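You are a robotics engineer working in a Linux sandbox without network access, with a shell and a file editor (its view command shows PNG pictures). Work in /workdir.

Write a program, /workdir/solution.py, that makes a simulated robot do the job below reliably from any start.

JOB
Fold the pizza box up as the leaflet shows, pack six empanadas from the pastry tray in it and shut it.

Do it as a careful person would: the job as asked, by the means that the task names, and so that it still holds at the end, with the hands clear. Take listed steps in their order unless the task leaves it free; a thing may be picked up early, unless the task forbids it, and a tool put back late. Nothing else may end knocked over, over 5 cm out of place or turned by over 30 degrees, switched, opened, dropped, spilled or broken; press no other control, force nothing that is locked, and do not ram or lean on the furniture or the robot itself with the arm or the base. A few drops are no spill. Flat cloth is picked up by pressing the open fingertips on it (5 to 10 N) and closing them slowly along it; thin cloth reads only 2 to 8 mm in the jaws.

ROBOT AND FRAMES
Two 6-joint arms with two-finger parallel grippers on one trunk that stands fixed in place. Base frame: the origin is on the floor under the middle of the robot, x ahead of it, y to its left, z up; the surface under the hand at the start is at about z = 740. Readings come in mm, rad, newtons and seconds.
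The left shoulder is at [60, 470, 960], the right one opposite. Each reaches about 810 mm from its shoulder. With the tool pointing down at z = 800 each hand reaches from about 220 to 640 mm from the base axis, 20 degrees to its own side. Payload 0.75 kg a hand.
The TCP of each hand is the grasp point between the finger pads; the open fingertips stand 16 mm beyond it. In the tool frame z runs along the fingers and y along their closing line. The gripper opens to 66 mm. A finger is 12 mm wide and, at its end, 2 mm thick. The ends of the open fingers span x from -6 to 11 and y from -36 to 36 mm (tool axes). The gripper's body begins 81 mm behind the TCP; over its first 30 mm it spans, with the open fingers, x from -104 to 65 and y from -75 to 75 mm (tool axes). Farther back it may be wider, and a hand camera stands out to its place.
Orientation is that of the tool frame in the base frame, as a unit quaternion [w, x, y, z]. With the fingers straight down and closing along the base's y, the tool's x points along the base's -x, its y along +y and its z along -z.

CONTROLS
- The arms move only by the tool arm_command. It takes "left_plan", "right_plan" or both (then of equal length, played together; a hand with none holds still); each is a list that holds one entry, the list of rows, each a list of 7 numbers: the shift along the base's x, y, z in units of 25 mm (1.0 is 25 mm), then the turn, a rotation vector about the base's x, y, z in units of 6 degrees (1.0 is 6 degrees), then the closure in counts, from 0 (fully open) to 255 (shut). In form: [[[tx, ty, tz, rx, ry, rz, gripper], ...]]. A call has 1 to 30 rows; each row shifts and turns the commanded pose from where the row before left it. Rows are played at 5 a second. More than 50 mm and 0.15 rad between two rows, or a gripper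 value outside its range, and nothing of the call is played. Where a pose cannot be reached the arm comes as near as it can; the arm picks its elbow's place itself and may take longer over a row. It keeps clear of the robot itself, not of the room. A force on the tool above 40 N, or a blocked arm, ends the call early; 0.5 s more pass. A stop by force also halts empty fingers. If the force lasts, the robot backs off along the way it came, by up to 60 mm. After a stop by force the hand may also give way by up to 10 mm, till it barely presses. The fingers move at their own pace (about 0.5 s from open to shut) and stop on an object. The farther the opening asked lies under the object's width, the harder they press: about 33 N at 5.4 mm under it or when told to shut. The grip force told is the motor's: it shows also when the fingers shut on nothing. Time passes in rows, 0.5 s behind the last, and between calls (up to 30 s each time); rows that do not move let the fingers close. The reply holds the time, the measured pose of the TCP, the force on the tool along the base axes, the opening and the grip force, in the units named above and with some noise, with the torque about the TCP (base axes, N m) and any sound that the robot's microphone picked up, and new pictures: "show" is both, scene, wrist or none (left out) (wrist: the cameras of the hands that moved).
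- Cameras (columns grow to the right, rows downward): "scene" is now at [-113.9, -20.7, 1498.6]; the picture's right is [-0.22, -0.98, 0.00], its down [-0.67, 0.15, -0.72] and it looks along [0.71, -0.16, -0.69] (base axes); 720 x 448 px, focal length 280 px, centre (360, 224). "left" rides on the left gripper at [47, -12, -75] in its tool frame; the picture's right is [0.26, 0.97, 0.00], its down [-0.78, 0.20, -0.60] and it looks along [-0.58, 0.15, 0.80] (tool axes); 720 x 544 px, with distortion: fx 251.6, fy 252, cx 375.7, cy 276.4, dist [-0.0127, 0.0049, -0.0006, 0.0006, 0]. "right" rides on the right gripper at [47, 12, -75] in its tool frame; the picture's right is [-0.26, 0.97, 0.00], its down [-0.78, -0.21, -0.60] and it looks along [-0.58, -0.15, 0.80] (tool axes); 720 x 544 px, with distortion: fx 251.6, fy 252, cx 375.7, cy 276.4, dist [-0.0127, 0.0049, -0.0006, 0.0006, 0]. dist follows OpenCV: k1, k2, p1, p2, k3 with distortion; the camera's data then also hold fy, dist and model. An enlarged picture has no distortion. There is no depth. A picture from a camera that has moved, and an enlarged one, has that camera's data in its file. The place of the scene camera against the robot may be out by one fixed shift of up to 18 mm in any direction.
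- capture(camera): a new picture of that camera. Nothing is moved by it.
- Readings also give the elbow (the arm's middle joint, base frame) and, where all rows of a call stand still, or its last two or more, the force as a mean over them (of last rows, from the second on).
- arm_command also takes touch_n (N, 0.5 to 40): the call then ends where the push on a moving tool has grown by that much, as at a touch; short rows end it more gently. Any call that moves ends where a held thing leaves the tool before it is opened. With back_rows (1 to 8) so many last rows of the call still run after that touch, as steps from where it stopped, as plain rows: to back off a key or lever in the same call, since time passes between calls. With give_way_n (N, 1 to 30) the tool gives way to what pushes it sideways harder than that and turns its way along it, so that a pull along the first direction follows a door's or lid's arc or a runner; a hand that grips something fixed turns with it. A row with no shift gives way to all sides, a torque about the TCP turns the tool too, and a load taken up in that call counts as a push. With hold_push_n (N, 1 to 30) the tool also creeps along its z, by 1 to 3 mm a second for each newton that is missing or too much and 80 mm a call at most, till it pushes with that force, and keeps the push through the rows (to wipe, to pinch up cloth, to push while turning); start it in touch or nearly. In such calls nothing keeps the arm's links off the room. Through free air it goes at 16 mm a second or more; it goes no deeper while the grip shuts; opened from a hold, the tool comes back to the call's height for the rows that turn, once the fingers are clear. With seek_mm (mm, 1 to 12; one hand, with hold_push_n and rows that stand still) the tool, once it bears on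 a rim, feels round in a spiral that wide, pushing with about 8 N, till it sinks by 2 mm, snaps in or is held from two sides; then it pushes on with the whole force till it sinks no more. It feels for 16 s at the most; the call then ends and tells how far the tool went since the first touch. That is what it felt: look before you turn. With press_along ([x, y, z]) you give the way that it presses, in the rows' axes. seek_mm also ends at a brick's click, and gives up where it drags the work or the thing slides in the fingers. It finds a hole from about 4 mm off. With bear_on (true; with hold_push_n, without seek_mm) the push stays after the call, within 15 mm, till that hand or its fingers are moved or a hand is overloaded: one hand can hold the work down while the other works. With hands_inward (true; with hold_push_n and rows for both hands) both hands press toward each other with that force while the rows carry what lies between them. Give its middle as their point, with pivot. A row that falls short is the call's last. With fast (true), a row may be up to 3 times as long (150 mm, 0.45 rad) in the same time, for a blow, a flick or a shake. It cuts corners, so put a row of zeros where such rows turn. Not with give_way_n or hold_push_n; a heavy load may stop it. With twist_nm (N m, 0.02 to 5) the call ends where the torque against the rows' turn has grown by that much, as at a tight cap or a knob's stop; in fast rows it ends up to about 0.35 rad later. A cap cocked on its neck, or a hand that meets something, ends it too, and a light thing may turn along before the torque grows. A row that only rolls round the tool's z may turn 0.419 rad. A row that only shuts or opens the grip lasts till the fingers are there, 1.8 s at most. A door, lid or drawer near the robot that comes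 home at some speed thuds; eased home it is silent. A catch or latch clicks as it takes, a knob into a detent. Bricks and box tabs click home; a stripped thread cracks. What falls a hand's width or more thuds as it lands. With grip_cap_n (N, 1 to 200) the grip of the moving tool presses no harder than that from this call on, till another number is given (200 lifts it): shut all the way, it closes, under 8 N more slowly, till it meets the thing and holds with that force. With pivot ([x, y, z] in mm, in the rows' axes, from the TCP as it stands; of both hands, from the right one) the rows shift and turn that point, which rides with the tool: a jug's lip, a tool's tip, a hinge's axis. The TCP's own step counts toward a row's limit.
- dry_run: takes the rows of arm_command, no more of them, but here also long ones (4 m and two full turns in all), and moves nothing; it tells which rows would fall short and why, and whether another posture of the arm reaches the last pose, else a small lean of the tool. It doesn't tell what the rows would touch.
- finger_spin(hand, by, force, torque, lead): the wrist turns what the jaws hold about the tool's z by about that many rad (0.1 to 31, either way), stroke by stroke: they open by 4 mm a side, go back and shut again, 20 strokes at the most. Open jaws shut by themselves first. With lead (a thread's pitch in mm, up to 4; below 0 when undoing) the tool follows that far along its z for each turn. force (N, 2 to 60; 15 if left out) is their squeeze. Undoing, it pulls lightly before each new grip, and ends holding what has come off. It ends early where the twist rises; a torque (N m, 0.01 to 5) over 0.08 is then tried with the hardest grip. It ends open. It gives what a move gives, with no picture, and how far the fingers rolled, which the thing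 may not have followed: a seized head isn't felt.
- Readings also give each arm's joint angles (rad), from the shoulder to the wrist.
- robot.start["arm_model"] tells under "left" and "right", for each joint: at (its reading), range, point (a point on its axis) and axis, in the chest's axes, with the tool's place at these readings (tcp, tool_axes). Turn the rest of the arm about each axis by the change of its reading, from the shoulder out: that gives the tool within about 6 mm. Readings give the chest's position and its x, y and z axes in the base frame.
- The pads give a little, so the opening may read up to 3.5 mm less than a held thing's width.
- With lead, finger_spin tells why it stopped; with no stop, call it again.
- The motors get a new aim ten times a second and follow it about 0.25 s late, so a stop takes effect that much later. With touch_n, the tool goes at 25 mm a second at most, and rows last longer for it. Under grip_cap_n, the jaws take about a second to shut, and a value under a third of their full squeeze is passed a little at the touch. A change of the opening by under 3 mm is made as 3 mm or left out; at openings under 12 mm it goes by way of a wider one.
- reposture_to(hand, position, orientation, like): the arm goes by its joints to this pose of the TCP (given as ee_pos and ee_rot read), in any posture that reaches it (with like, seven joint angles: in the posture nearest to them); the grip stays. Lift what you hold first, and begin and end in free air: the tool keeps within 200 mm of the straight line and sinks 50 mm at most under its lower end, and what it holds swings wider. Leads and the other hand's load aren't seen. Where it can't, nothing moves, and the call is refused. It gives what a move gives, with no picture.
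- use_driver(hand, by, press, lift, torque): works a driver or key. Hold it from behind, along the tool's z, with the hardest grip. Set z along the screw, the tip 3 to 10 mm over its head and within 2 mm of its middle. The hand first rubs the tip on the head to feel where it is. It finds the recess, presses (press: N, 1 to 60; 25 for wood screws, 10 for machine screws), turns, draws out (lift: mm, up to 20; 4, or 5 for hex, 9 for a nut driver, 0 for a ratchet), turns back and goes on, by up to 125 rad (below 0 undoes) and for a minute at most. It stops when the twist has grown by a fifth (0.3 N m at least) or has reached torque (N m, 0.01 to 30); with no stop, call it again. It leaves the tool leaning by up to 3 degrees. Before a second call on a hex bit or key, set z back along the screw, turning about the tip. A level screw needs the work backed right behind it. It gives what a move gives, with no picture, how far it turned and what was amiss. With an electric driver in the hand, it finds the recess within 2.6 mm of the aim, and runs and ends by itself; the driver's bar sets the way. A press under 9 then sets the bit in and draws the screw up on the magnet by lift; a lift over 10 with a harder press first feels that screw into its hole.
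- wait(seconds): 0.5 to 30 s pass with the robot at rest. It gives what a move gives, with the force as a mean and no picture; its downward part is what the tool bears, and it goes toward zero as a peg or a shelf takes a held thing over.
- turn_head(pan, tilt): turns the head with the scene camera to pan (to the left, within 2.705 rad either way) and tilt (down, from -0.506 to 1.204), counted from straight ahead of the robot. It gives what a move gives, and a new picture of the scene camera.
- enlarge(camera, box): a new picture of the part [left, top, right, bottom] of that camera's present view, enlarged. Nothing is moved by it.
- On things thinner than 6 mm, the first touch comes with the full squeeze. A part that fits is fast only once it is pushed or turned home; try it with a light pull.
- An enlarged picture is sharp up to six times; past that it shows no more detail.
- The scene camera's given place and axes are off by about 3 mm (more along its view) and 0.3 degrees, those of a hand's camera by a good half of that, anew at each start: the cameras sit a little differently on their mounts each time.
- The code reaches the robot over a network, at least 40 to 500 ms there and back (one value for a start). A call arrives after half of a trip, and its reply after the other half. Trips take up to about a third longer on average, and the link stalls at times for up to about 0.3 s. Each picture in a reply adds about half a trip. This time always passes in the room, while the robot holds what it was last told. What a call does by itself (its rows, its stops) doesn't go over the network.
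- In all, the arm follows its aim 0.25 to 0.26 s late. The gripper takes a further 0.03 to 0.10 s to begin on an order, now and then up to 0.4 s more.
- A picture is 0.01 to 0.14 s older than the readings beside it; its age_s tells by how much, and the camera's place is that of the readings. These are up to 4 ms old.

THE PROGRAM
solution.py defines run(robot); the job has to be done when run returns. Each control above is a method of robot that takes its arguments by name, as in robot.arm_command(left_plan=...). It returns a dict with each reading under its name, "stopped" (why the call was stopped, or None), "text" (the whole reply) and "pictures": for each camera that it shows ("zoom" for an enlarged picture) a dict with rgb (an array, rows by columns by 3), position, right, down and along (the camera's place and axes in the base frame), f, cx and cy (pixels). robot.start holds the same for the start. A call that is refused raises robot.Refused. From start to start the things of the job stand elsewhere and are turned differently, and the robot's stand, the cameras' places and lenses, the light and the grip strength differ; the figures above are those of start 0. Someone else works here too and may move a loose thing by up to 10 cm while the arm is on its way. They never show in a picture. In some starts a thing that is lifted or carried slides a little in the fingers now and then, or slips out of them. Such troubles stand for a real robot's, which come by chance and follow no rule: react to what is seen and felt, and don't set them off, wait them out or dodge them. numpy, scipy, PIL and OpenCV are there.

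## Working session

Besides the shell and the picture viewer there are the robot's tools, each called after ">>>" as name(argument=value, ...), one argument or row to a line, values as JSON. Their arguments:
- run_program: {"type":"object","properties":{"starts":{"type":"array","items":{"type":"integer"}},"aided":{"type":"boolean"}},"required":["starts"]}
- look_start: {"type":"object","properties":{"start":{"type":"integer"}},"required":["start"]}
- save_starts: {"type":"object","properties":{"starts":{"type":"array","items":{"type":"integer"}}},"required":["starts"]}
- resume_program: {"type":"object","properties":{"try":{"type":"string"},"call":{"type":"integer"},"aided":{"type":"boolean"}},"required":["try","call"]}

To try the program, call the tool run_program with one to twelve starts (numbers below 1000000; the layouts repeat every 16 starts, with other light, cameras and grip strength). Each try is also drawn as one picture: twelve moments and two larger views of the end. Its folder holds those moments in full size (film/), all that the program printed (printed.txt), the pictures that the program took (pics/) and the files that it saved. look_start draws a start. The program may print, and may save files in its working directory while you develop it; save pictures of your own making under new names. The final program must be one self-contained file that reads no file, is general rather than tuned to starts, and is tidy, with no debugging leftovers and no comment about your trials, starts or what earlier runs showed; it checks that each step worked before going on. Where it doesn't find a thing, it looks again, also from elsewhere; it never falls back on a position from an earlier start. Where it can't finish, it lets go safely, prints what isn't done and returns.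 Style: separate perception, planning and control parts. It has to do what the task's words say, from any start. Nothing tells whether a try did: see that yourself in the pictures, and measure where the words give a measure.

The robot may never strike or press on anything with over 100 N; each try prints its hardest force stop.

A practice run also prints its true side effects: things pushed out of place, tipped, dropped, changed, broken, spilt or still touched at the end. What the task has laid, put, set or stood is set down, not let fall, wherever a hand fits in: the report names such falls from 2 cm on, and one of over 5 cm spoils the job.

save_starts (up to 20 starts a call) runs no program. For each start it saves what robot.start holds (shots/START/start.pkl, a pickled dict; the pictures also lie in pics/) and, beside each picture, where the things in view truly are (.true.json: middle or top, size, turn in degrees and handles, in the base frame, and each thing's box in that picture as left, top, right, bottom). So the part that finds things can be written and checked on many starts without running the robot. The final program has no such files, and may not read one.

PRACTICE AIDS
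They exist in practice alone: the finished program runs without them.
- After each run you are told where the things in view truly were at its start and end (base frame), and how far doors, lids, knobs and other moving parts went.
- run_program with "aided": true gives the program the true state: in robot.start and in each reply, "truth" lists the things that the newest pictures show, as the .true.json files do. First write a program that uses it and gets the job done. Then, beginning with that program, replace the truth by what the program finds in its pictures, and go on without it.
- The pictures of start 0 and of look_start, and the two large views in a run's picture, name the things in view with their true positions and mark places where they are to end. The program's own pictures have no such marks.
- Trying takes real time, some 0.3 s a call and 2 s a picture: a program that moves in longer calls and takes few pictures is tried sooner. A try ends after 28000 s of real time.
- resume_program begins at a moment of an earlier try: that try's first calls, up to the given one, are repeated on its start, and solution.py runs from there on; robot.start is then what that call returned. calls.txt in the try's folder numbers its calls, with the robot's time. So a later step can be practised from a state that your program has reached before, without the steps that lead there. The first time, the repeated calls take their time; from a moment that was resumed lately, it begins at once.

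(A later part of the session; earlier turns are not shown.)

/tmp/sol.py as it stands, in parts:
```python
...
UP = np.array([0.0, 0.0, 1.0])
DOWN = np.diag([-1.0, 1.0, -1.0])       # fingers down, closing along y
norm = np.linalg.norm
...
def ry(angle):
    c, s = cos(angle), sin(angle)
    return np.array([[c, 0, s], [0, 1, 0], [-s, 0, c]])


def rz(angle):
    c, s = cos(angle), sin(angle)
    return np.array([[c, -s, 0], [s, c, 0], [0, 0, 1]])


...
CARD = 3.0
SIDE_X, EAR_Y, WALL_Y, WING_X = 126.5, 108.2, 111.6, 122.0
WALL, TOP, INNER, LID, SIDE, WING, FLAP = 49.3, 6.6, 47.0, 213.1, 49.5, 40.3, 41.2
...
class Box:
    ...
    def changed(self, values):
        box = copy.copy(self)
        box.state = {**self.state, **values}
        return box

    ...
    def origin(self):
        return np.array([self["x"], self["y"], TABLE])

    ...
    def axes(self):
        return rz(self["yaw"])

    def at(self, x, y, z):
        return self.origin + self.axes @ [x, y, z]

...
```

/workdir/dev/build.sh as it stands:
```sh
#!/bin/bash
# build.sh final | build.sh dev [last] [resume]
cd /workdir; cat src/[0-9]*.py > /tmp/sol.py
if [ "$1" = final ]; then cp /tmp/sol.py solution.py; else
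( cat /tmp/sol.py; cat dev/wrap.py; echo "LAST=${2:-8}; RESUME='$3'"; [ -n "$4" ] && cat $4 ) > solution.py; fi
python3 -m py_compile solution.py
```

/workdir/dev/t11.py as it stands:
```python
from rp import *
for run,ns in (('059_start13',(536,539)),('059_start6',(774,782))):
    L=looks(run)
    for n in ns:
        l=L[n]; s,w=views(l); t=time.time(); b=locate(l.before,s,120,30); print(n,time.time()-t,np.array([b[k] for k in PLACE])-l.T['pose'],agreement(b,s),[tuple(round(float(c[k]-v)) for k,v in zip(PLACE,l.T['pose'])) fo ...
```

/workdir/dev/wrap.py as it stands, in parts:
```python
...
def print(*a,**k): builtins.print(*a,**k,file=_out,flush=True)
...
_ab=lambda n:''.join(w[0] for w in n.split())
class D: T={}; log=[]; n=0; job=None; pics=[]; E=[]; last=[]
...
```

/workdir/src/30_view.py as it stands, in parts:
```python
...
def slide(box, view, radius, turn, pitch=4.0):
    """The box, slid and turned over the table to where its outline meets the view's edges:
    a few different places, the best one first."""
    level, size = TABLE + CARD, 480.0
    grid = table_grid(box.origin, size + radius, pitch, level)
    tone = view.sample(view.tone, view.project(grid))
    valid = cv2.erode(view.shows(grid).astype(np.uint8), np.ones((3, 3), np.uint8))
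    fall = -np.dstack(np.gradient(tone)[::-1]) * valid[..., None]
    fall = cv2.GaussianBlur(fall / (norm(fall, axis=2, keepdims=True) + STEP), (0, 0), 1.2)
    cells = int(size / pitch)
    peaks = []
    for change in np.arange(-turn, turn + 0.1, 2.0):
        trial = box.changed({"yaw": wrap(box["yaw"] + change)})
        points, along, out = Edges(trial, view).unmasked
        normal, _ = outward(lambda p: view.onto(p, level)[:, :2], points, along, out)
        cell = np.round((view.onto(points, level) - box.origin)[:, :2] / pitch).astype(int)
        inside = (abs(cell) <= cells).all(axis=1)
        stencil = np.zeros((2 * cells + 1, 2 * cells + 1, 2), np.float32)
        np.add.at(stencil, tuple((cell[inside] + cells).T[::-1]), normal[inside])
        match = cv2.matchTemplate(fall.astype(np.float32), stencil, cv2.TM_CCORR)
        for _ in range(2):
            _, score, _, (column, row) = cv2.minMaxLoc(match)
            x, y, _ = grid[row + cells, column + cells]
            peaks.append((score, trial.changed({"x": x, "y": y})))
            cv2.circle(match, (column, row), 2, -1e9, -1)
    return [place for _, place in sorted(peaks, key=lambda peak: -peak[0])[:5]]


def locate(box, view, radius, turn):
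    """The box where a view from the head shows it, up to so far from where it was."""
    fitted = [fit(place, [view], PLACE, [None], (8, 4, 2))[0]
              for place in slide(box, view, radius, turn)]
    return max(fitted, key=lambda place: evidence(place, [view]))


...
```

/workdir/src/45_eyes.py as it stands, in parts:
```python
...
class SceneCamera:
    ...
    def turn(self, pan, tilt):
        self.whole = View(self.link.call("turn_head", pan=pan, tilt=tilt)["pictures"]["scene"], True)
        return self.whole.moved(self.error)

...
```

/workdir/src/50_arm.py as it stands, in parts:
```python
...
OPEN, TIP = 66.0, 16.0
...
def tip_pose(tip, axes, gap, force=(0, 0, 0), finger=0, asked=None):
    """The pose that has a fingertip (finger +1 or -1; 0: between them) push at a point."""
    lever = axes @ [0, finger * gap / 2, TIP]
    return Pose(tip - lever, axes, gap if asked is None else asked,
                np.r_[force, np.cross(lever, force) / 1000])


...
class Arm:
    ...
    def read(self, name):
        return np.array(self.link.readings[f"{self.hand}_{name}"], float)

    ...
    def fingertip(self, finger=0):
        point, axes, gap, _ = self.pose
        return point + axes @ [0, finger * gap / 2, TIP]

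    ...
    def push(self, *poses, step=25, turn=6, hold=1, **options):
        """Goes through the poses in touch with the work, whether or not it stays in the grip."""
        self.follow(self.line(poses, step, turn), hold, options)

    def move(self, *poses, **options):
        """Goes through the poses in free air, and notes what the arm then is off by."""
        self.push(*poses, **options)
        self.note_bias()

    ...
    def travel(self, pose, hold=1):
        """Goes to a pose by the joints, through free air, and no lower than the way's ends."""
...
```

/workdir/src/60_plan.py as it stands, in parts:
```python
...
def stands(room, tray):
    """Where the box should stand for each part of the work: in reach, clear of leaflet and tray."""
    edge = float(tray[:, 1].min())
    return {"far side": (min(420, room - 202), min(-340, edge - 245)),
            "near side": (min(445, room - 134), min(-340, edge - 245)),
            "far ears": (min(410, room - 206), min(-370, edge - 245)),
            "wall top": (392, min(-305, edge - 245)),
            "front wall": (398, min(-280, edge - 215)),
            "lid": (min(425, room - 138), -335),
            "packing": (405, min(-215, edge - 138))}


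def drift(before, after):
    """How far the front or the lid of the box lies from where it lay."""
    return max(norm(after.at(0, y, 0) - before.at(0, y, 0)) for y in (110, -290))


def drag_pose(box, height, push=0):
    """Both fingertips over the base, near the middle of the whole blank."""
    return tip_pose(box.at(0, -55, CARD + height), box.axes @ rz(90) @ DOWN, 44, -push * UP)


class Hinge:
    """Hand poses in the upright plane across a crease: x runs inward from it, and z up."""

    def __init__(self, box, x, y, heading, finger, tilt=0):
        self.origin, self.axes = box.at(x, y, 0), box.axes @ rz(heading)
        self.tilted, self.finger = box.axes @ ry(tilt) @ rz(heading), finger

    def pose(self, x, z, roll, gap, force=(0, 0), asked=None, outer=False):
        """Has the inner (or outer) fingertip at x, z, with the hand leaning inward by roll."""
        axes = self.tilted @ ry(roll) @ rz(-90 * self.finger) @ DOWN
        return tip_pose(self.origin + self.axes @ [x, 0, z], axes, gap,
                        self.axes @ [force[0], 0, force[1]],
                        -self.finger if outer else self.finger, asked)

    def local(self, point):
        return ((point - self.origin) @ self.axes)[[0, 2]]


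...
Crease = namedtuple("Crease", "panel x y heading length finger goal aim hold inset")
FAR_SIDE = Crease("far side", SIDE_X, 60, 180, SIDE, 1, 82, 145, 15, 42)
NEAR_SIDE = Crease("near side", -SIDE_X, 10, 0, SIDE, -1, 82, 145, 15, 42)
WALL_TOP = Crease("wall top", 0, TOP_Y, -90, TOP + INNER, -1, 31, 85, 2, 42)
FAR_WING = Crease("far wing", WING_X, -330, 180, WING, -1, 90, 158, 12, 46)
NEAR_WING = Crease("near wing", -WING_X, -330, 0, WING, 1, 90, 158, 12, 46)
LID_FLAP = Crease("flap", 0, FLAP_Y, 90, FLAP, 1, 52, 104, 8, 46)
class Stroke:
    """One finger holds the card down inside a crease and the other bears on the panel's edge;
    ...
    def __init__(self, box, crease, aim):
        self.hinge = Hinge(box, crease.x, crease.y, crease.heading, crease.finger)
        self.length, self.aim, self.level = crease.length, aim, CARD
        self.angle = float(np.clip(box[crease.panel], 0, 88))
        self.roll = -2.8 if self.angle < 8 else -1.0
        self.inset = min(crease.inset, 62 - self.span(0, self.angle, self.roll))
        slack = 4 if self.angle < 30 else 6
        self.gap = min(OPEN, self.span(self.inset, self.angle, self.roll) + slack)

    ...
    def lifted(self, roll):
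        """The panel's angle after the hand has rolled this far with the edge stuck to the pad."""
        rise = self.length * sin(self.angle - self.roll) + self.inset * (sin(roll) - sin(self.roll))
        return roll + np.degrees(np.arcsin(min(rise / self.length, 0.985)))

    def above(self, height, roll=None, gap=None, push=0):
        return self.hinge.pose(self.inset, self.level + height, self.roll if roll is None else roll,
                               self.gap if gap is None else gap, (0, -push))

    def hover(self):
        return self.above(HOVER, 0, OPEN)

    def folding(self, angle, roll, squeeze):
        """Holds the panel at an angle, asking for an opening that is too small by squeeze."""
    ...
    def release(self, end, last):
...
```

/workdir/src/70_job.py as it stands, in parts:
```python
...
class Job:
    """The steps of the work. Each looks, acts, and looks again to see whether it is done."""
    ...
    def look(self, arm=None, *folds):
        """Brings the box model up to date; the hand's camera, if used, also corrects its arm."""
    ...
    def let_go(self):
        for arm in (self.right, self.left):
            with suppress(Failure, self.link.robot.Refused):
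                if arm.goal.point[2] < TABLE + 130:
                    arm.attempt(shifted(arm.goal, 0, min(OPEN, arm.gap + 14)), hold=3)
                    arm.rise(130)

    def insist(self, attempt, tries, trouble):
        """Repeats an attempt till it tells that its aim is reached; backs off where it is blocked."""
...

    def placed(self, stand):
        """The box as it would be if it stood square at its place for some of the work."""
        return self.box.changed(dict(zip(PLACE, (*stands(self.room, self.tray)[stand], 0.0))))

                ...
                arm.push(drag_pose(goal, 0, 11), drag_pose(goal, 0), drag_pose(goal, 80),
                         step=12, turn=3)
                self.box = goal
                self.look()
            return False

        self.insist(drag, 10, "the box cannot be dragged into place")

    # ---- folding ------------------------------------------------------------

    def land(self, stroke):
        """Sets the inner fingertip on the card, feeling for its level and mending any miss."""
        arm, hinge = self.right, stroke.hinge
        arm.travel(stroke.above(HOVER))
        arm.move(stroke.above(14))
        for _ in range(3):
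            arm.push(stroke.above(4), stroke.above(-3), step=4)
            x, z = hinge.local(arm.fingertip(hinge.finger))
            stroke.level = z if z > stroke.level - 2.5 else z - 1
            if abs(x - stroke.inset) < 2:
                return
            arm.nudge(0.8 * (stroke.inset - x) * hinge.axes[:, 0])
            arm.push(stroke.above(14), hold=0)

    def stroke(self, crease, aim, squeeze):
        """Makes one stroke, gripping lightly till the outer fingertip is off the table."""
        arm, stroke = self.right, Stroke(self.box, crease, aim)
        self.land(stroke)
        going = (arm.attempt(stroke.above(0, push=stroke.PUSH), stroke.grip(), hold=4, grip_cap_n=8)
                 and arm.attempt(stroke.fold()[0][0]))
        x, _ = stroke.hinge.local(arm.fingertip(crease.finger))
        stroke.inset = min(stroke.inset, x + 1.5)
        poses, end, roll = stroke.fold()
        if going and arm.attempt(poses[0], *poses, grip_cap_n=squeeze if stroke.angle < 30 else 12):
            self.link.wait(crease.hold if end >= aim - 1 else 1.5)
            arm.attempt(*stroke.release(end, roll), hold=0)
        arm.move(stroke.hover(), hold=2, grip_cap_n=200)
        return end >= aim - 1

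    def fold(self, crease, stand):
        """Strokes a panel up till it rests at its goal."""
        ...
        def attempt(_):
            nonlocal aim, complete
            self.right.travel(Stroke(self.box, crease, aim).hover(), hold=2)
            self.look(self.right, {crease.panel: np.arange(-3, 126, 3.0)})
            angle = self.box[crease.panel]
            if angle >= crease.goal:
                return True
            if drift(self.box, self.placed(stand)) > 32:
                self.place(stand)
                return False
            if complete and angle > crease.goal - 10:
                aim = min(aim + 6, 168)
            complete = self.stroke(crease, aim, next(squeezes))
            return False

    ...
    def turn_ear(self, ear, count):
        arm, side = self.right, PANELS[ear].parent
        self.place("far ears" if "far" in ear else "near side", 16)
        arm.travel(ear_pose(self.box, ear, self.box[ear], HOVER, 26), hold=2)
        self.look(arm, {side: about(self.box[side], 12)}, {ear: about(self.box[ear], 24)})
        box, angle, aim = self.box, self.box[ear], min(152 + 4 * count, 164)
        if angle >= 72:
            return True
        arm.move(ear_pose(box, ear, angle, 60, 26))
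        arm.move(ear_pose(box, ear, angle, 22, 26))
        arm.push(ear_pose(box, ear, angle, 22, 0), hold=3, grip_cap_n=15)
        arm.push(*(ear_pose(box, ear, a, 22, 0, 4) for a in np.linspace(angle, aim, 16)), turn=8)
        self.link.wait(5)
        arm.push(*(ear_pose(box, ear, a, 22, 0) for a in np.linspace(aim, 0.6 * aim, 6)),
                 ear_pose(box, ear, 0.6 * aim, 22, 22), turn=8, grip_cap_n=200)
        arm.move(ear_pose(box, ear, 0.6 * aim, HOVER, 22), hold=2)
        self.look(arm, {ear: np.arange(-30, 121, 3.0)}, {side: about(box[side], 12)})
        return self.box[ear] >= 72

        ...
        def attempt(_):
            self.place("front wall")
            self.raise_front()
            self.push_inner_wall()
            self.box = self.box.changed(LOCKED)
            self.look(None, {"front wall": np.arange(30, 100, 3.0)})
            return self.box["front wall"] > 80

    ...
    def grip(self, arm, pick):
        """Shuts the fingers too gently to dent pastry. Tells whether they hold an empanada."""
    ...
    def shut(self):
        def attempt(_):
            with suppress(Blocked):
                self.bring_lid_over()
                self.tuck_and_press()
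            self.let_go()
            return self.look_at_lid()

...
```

```bash
cd /workdir && python3 - <<'E'
def sub(f,a,b):
    s=open(f).read(); assert s.count(a)==1,(f,a,s.count(a)); open(f,'w').write(s.replace(a,b))
f='src/30_view.py'
sub(f,'''    return [place for _, place in sorted(peaks, key=lambda peak: -peak[0])[:5]]
''','''    places = []
    for _, place in sorted(peaks, key=lambda peak: -peak[0]):
        if all(norm(place.origin - other.origin) > 7 for other in places):
            places.append(place)
    return places[:5]
''')
sub(f,'''              for place in slide(box, view, radius, turn)]''','''              for place in [box, *slide(box, view, radius, turn)]]''')
sub(f,'''        for _ in range(2):
            _, score''','''        for _ in range(3):
            _, score''')
f='src/60_plan.py'
s=open(f).read(); a=s.index('def drift('); b=s.index('class Hinge:')
s=s[:a]+'''def drift(before, after):
    """How far the front or the lid of the box lies from where it lay."""
    return max(norm(after.at(0, y, 0) - before.at(0, y, 0)) for y in (110, -290))


def plan_drag(box, stand, reach, turn):
    """The spot of the card for a fingertip to drag next, and the box as it should then stand;
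    None if it stands within reach of its place and is turned by less than turn."""
    away = norm(box.origin[:2] - stand)
    if abs(box["yaw"]) > turn and away < 60 + 10 * abs(box["yaw"]):
        side = -1 if box.at(-98, -345, 0)[0] > 315 else 1
        turned = box.changed({"yaw": box["yaw"] - np.clip(1.15 * box["yaw"], -14, 14)})
        x, y, _ = turned.origin + box.at(0, 30, 0) - turned.at(0, 30, 0)
        return (98 * side, -345), turned.changed({"x": x, "y": y})
    if away > reach:
        x, y = box.origin[:2] + (stand - box.origin[:2]) * (1.05 + 2 / away)
        return (0, -75), box.changed({"x": x, "y": y})
    return None


def drag_pose(box, spot, height, push=0):
    return tip_pose(box.at(*spot, CARD + height), ry(6) @ rz(90) @ DOWN, 0, -push * UP)


'''+s[b:]
open(f,'w').write(s)
sub(f,'''"front wall": (398, min(-280, edge - 215)),''','''"front wall": (400, min(-262, edge - 188)),''')
sub(f,'''Crease("near side", -SIDE_X, 10,''','''Crease("near side", -SIDE_X, 45,''')
sub(f,'''TOP + INNER, -1, 31, 85, 2, 42)''','''TOP + INNER, -1, 43, 90, 4, 42)''')
sub(f,'''self.length, self.aim, self.level = crease.length, aim, CARD''','''self.length, self.aim, self.level = crease.length, aim, CARD + 1.5''')
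f='src/70_job.py'
s=open(f).read(); a=s.index('    def placed('); b=s.index('    # ---- folding')
s=s[:a]+'''    def misplaced(self, stand, reach, turn):
        return plan_drag(self.box, stands(self.room, self.tray)[stand], reach, turn)

    def place(self, stand, reach=9, turn=3.0):
        """Drags the box with a fingertip till it stands square at its place for some work."""
        arm = self.right

        def drag(count):
            ease = 1 + max(0, count - 3) / 5
            way = self.misplaced(stand, reach * ease, turn * ease)
            if way is None:
                return True
            box, (spot, goal) = self.box, way
            arm.travel(drag_pose(box, spot, 70))
            if self.look() < 10:
                arm.move(drag_pose(box, spot, 12))
                arm.push(drag_pose(box, spot, 1), drag_pose(box, spot, 0, 6), step=5, hold=0)
                arm.push(drag_pose(goal, spot, 0, 6), drag_pose(goal, spot, 1),
                         drag_pose(goal, spot, 70), step=10)
                self.box = goal
                self.look()
            return False

        self.insist(drag, 14, "the box cannot be dragged into place")

'''+s[b:]
open(f,'w').write(s)
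sub(f,'''            arm.push(stroke.above(4), stroke.above(-3), step=4)
            x, z = hinge.local(arm.fingertip(hinge.finger))
            stroke.level = z if z > stroke.level - 2.5 else z - 1
''','''            arm.push(stroke.above(3), stroke.above(-0.5), stroke.above(-0.5, push=9), step=4)
            x, stroke.level = hinge.local(arm.fingertip(hinge.finger))
''')
sub(f,'''            if drift(self.box, self.placed(stand)) > 32:
''','''            if self.misplaced(stand, 26, 7):
''')
sub(f,'''        self.place("far ears" if "far" in ear else "near side", 16)
''','''        if self.misplaced(stand := "far ears" if "far" in ear else "near side", 24, 13):
            self.place(stand)
''')
sub(f,'''            arm.attempt(*stroke.release(end, roll), hold=0)''','''            with suppress(Blocked):
                arm.push(*stroke.release(end, roll), hold=0)''')
E
cd dev; python3 t11.py; cat > x2.py <<'E'


VAR=[dict(n='base',P=21,N=17),dict(n='slow',P=21,N=17,rep=3),dict(n='fast',P=21,N=17,skip=2),dict(n='strong',P=28,N=24),dict(n='lat',P=27,N=25,lat=7),dict(n='strongslow',P=28,N=24,rep=3)]
def trial(job,crease,v):
    arm=job.right; st=Stroke(job.box,crease,70); st.PUSH=v['P']; job.land(st); f0=arm.read('force')[2]; lv=st.level
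    ok=arm.attempt(st.above(0,push=st.PUSH),st.grip(),hold=4,grip_cap_n=8); f1=arm.read('force')[2]
    ok=ok and arm.attempt(st.fold()[0][0])
    x,_=st.hinge.local(arm.fingertip(crease.finger)); dx=x-st.inset; st.inset=min(st.inset,x+1.5); g0=arm.gap
    rolls=np.linspace(st.roll+3.5,28,int(round(7*v.get('rep',1)/v.get('skip',1)))+1); poses=[st.folding(st.lifted(r),r,12) for r in rolls]
    if 'lat' in v:
        F=st.hinge.axes[:,0]*v['lat']; poses=[p._replace(wrench=p.wrench+np.r_[F,np.cross(p.axes[:,2]*TIP,F)/1000]) for p in poses]
    if ok: ok=arm.attempt(poses[0],*poses,grip_cap_n=v['N'],turn=8.3,show='wrist')
    T=D.T.get(crease.panel,np.nan); x1,_=st.hinge.local(arm.fingertip(crease.finger)); end=st.lifted(28)
    s=f"{v['n']:10} {_ab(crease.panel):3} a0 {st.angle:.0f} F{f0:.0f},{f1:.0f},{arm.read('force')[2]:.0f} lvl {lv:.1f} dx {dx:.1f},{x1-st.inset:.1f} g{g0:.0f},{arm.gap:.0f}/{poses[-1].gap+12:.0f} n{arm.read('finger_force'):.0f} phi {T:.0f}/{end:.0f} {'' if ok else 'STOP'}"
    with suppress(Blocked): arm.push(*st.release(end,28),hold=0,grip_cap_n=12)
    arm.move(st.hover(),hold=2,grip_cap_n=200)
    job.look(arm,{crease.panel:np.arange(-3,80,3.0)}); print('T',s,'rest',round(D.T.get(crease.panel),1),f'#{D.n}')
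def expt(job):
    k=int(abs(job.link.robot.start['right_joint angles'][0])*1e3)%6
    for i,(c,stand) in enumerate(((FAR_SIDE,'far side'),(NEAR_SIDE,'near side'),(WALL_TOP,'wall top'),(FAR_WING,'lid'),(NEAR_WING,'lid'),(LID_FLAP,'lid'))):
        job.place(stand); job.right.travel(Stroke(job.box,c,70).hover(),hold=2); job.look(job.right)
        for j in range(3):
            try: trial(job,c,VAR[(i+k+2*j)%6] if j<0 else VAR[(i+k)%6])
            except Blocked as e: print('BL',e); job.let_go(); job.look()
            if job.box[c.panel]>14: break
Job.steps=lambda self:[('survey',self.survey),('x',lambda:expt(self))]
E
cd ..; bash dev/build.sh dev 1 '' dev/x2.py
```

```text
536 0.6485517024993896 [-3.8  0.7 -0.1] 0.8467198 [(16, 2, -4), (-4, 2, 0), (20, -6, -4), (4, 2, -2), (20, 10, -4)]
539 0.6328909397125244 [-3.6  0.9  0.2] 0.7762892 [(16, 2, -3), (-4, 2, 1), (8, 2, -1), (20, -6, -3), (12, 10, -3)]
774 0.6456811428070068 [ 4.2 -1.5 -0.2] 0.71448034 [(23, 1, -3), (-1, -3, 1), (31, 5, -5), (11, 1, -1), (19, 9, -3)]
782 0.6331663131713867 [ 4.4 -1.5 -0.3] 0.74015087 [(3, -3, 1), (19, 1, -3), (-1, 5, 1), (23, -7, -3), (23, 9, -3)]
```

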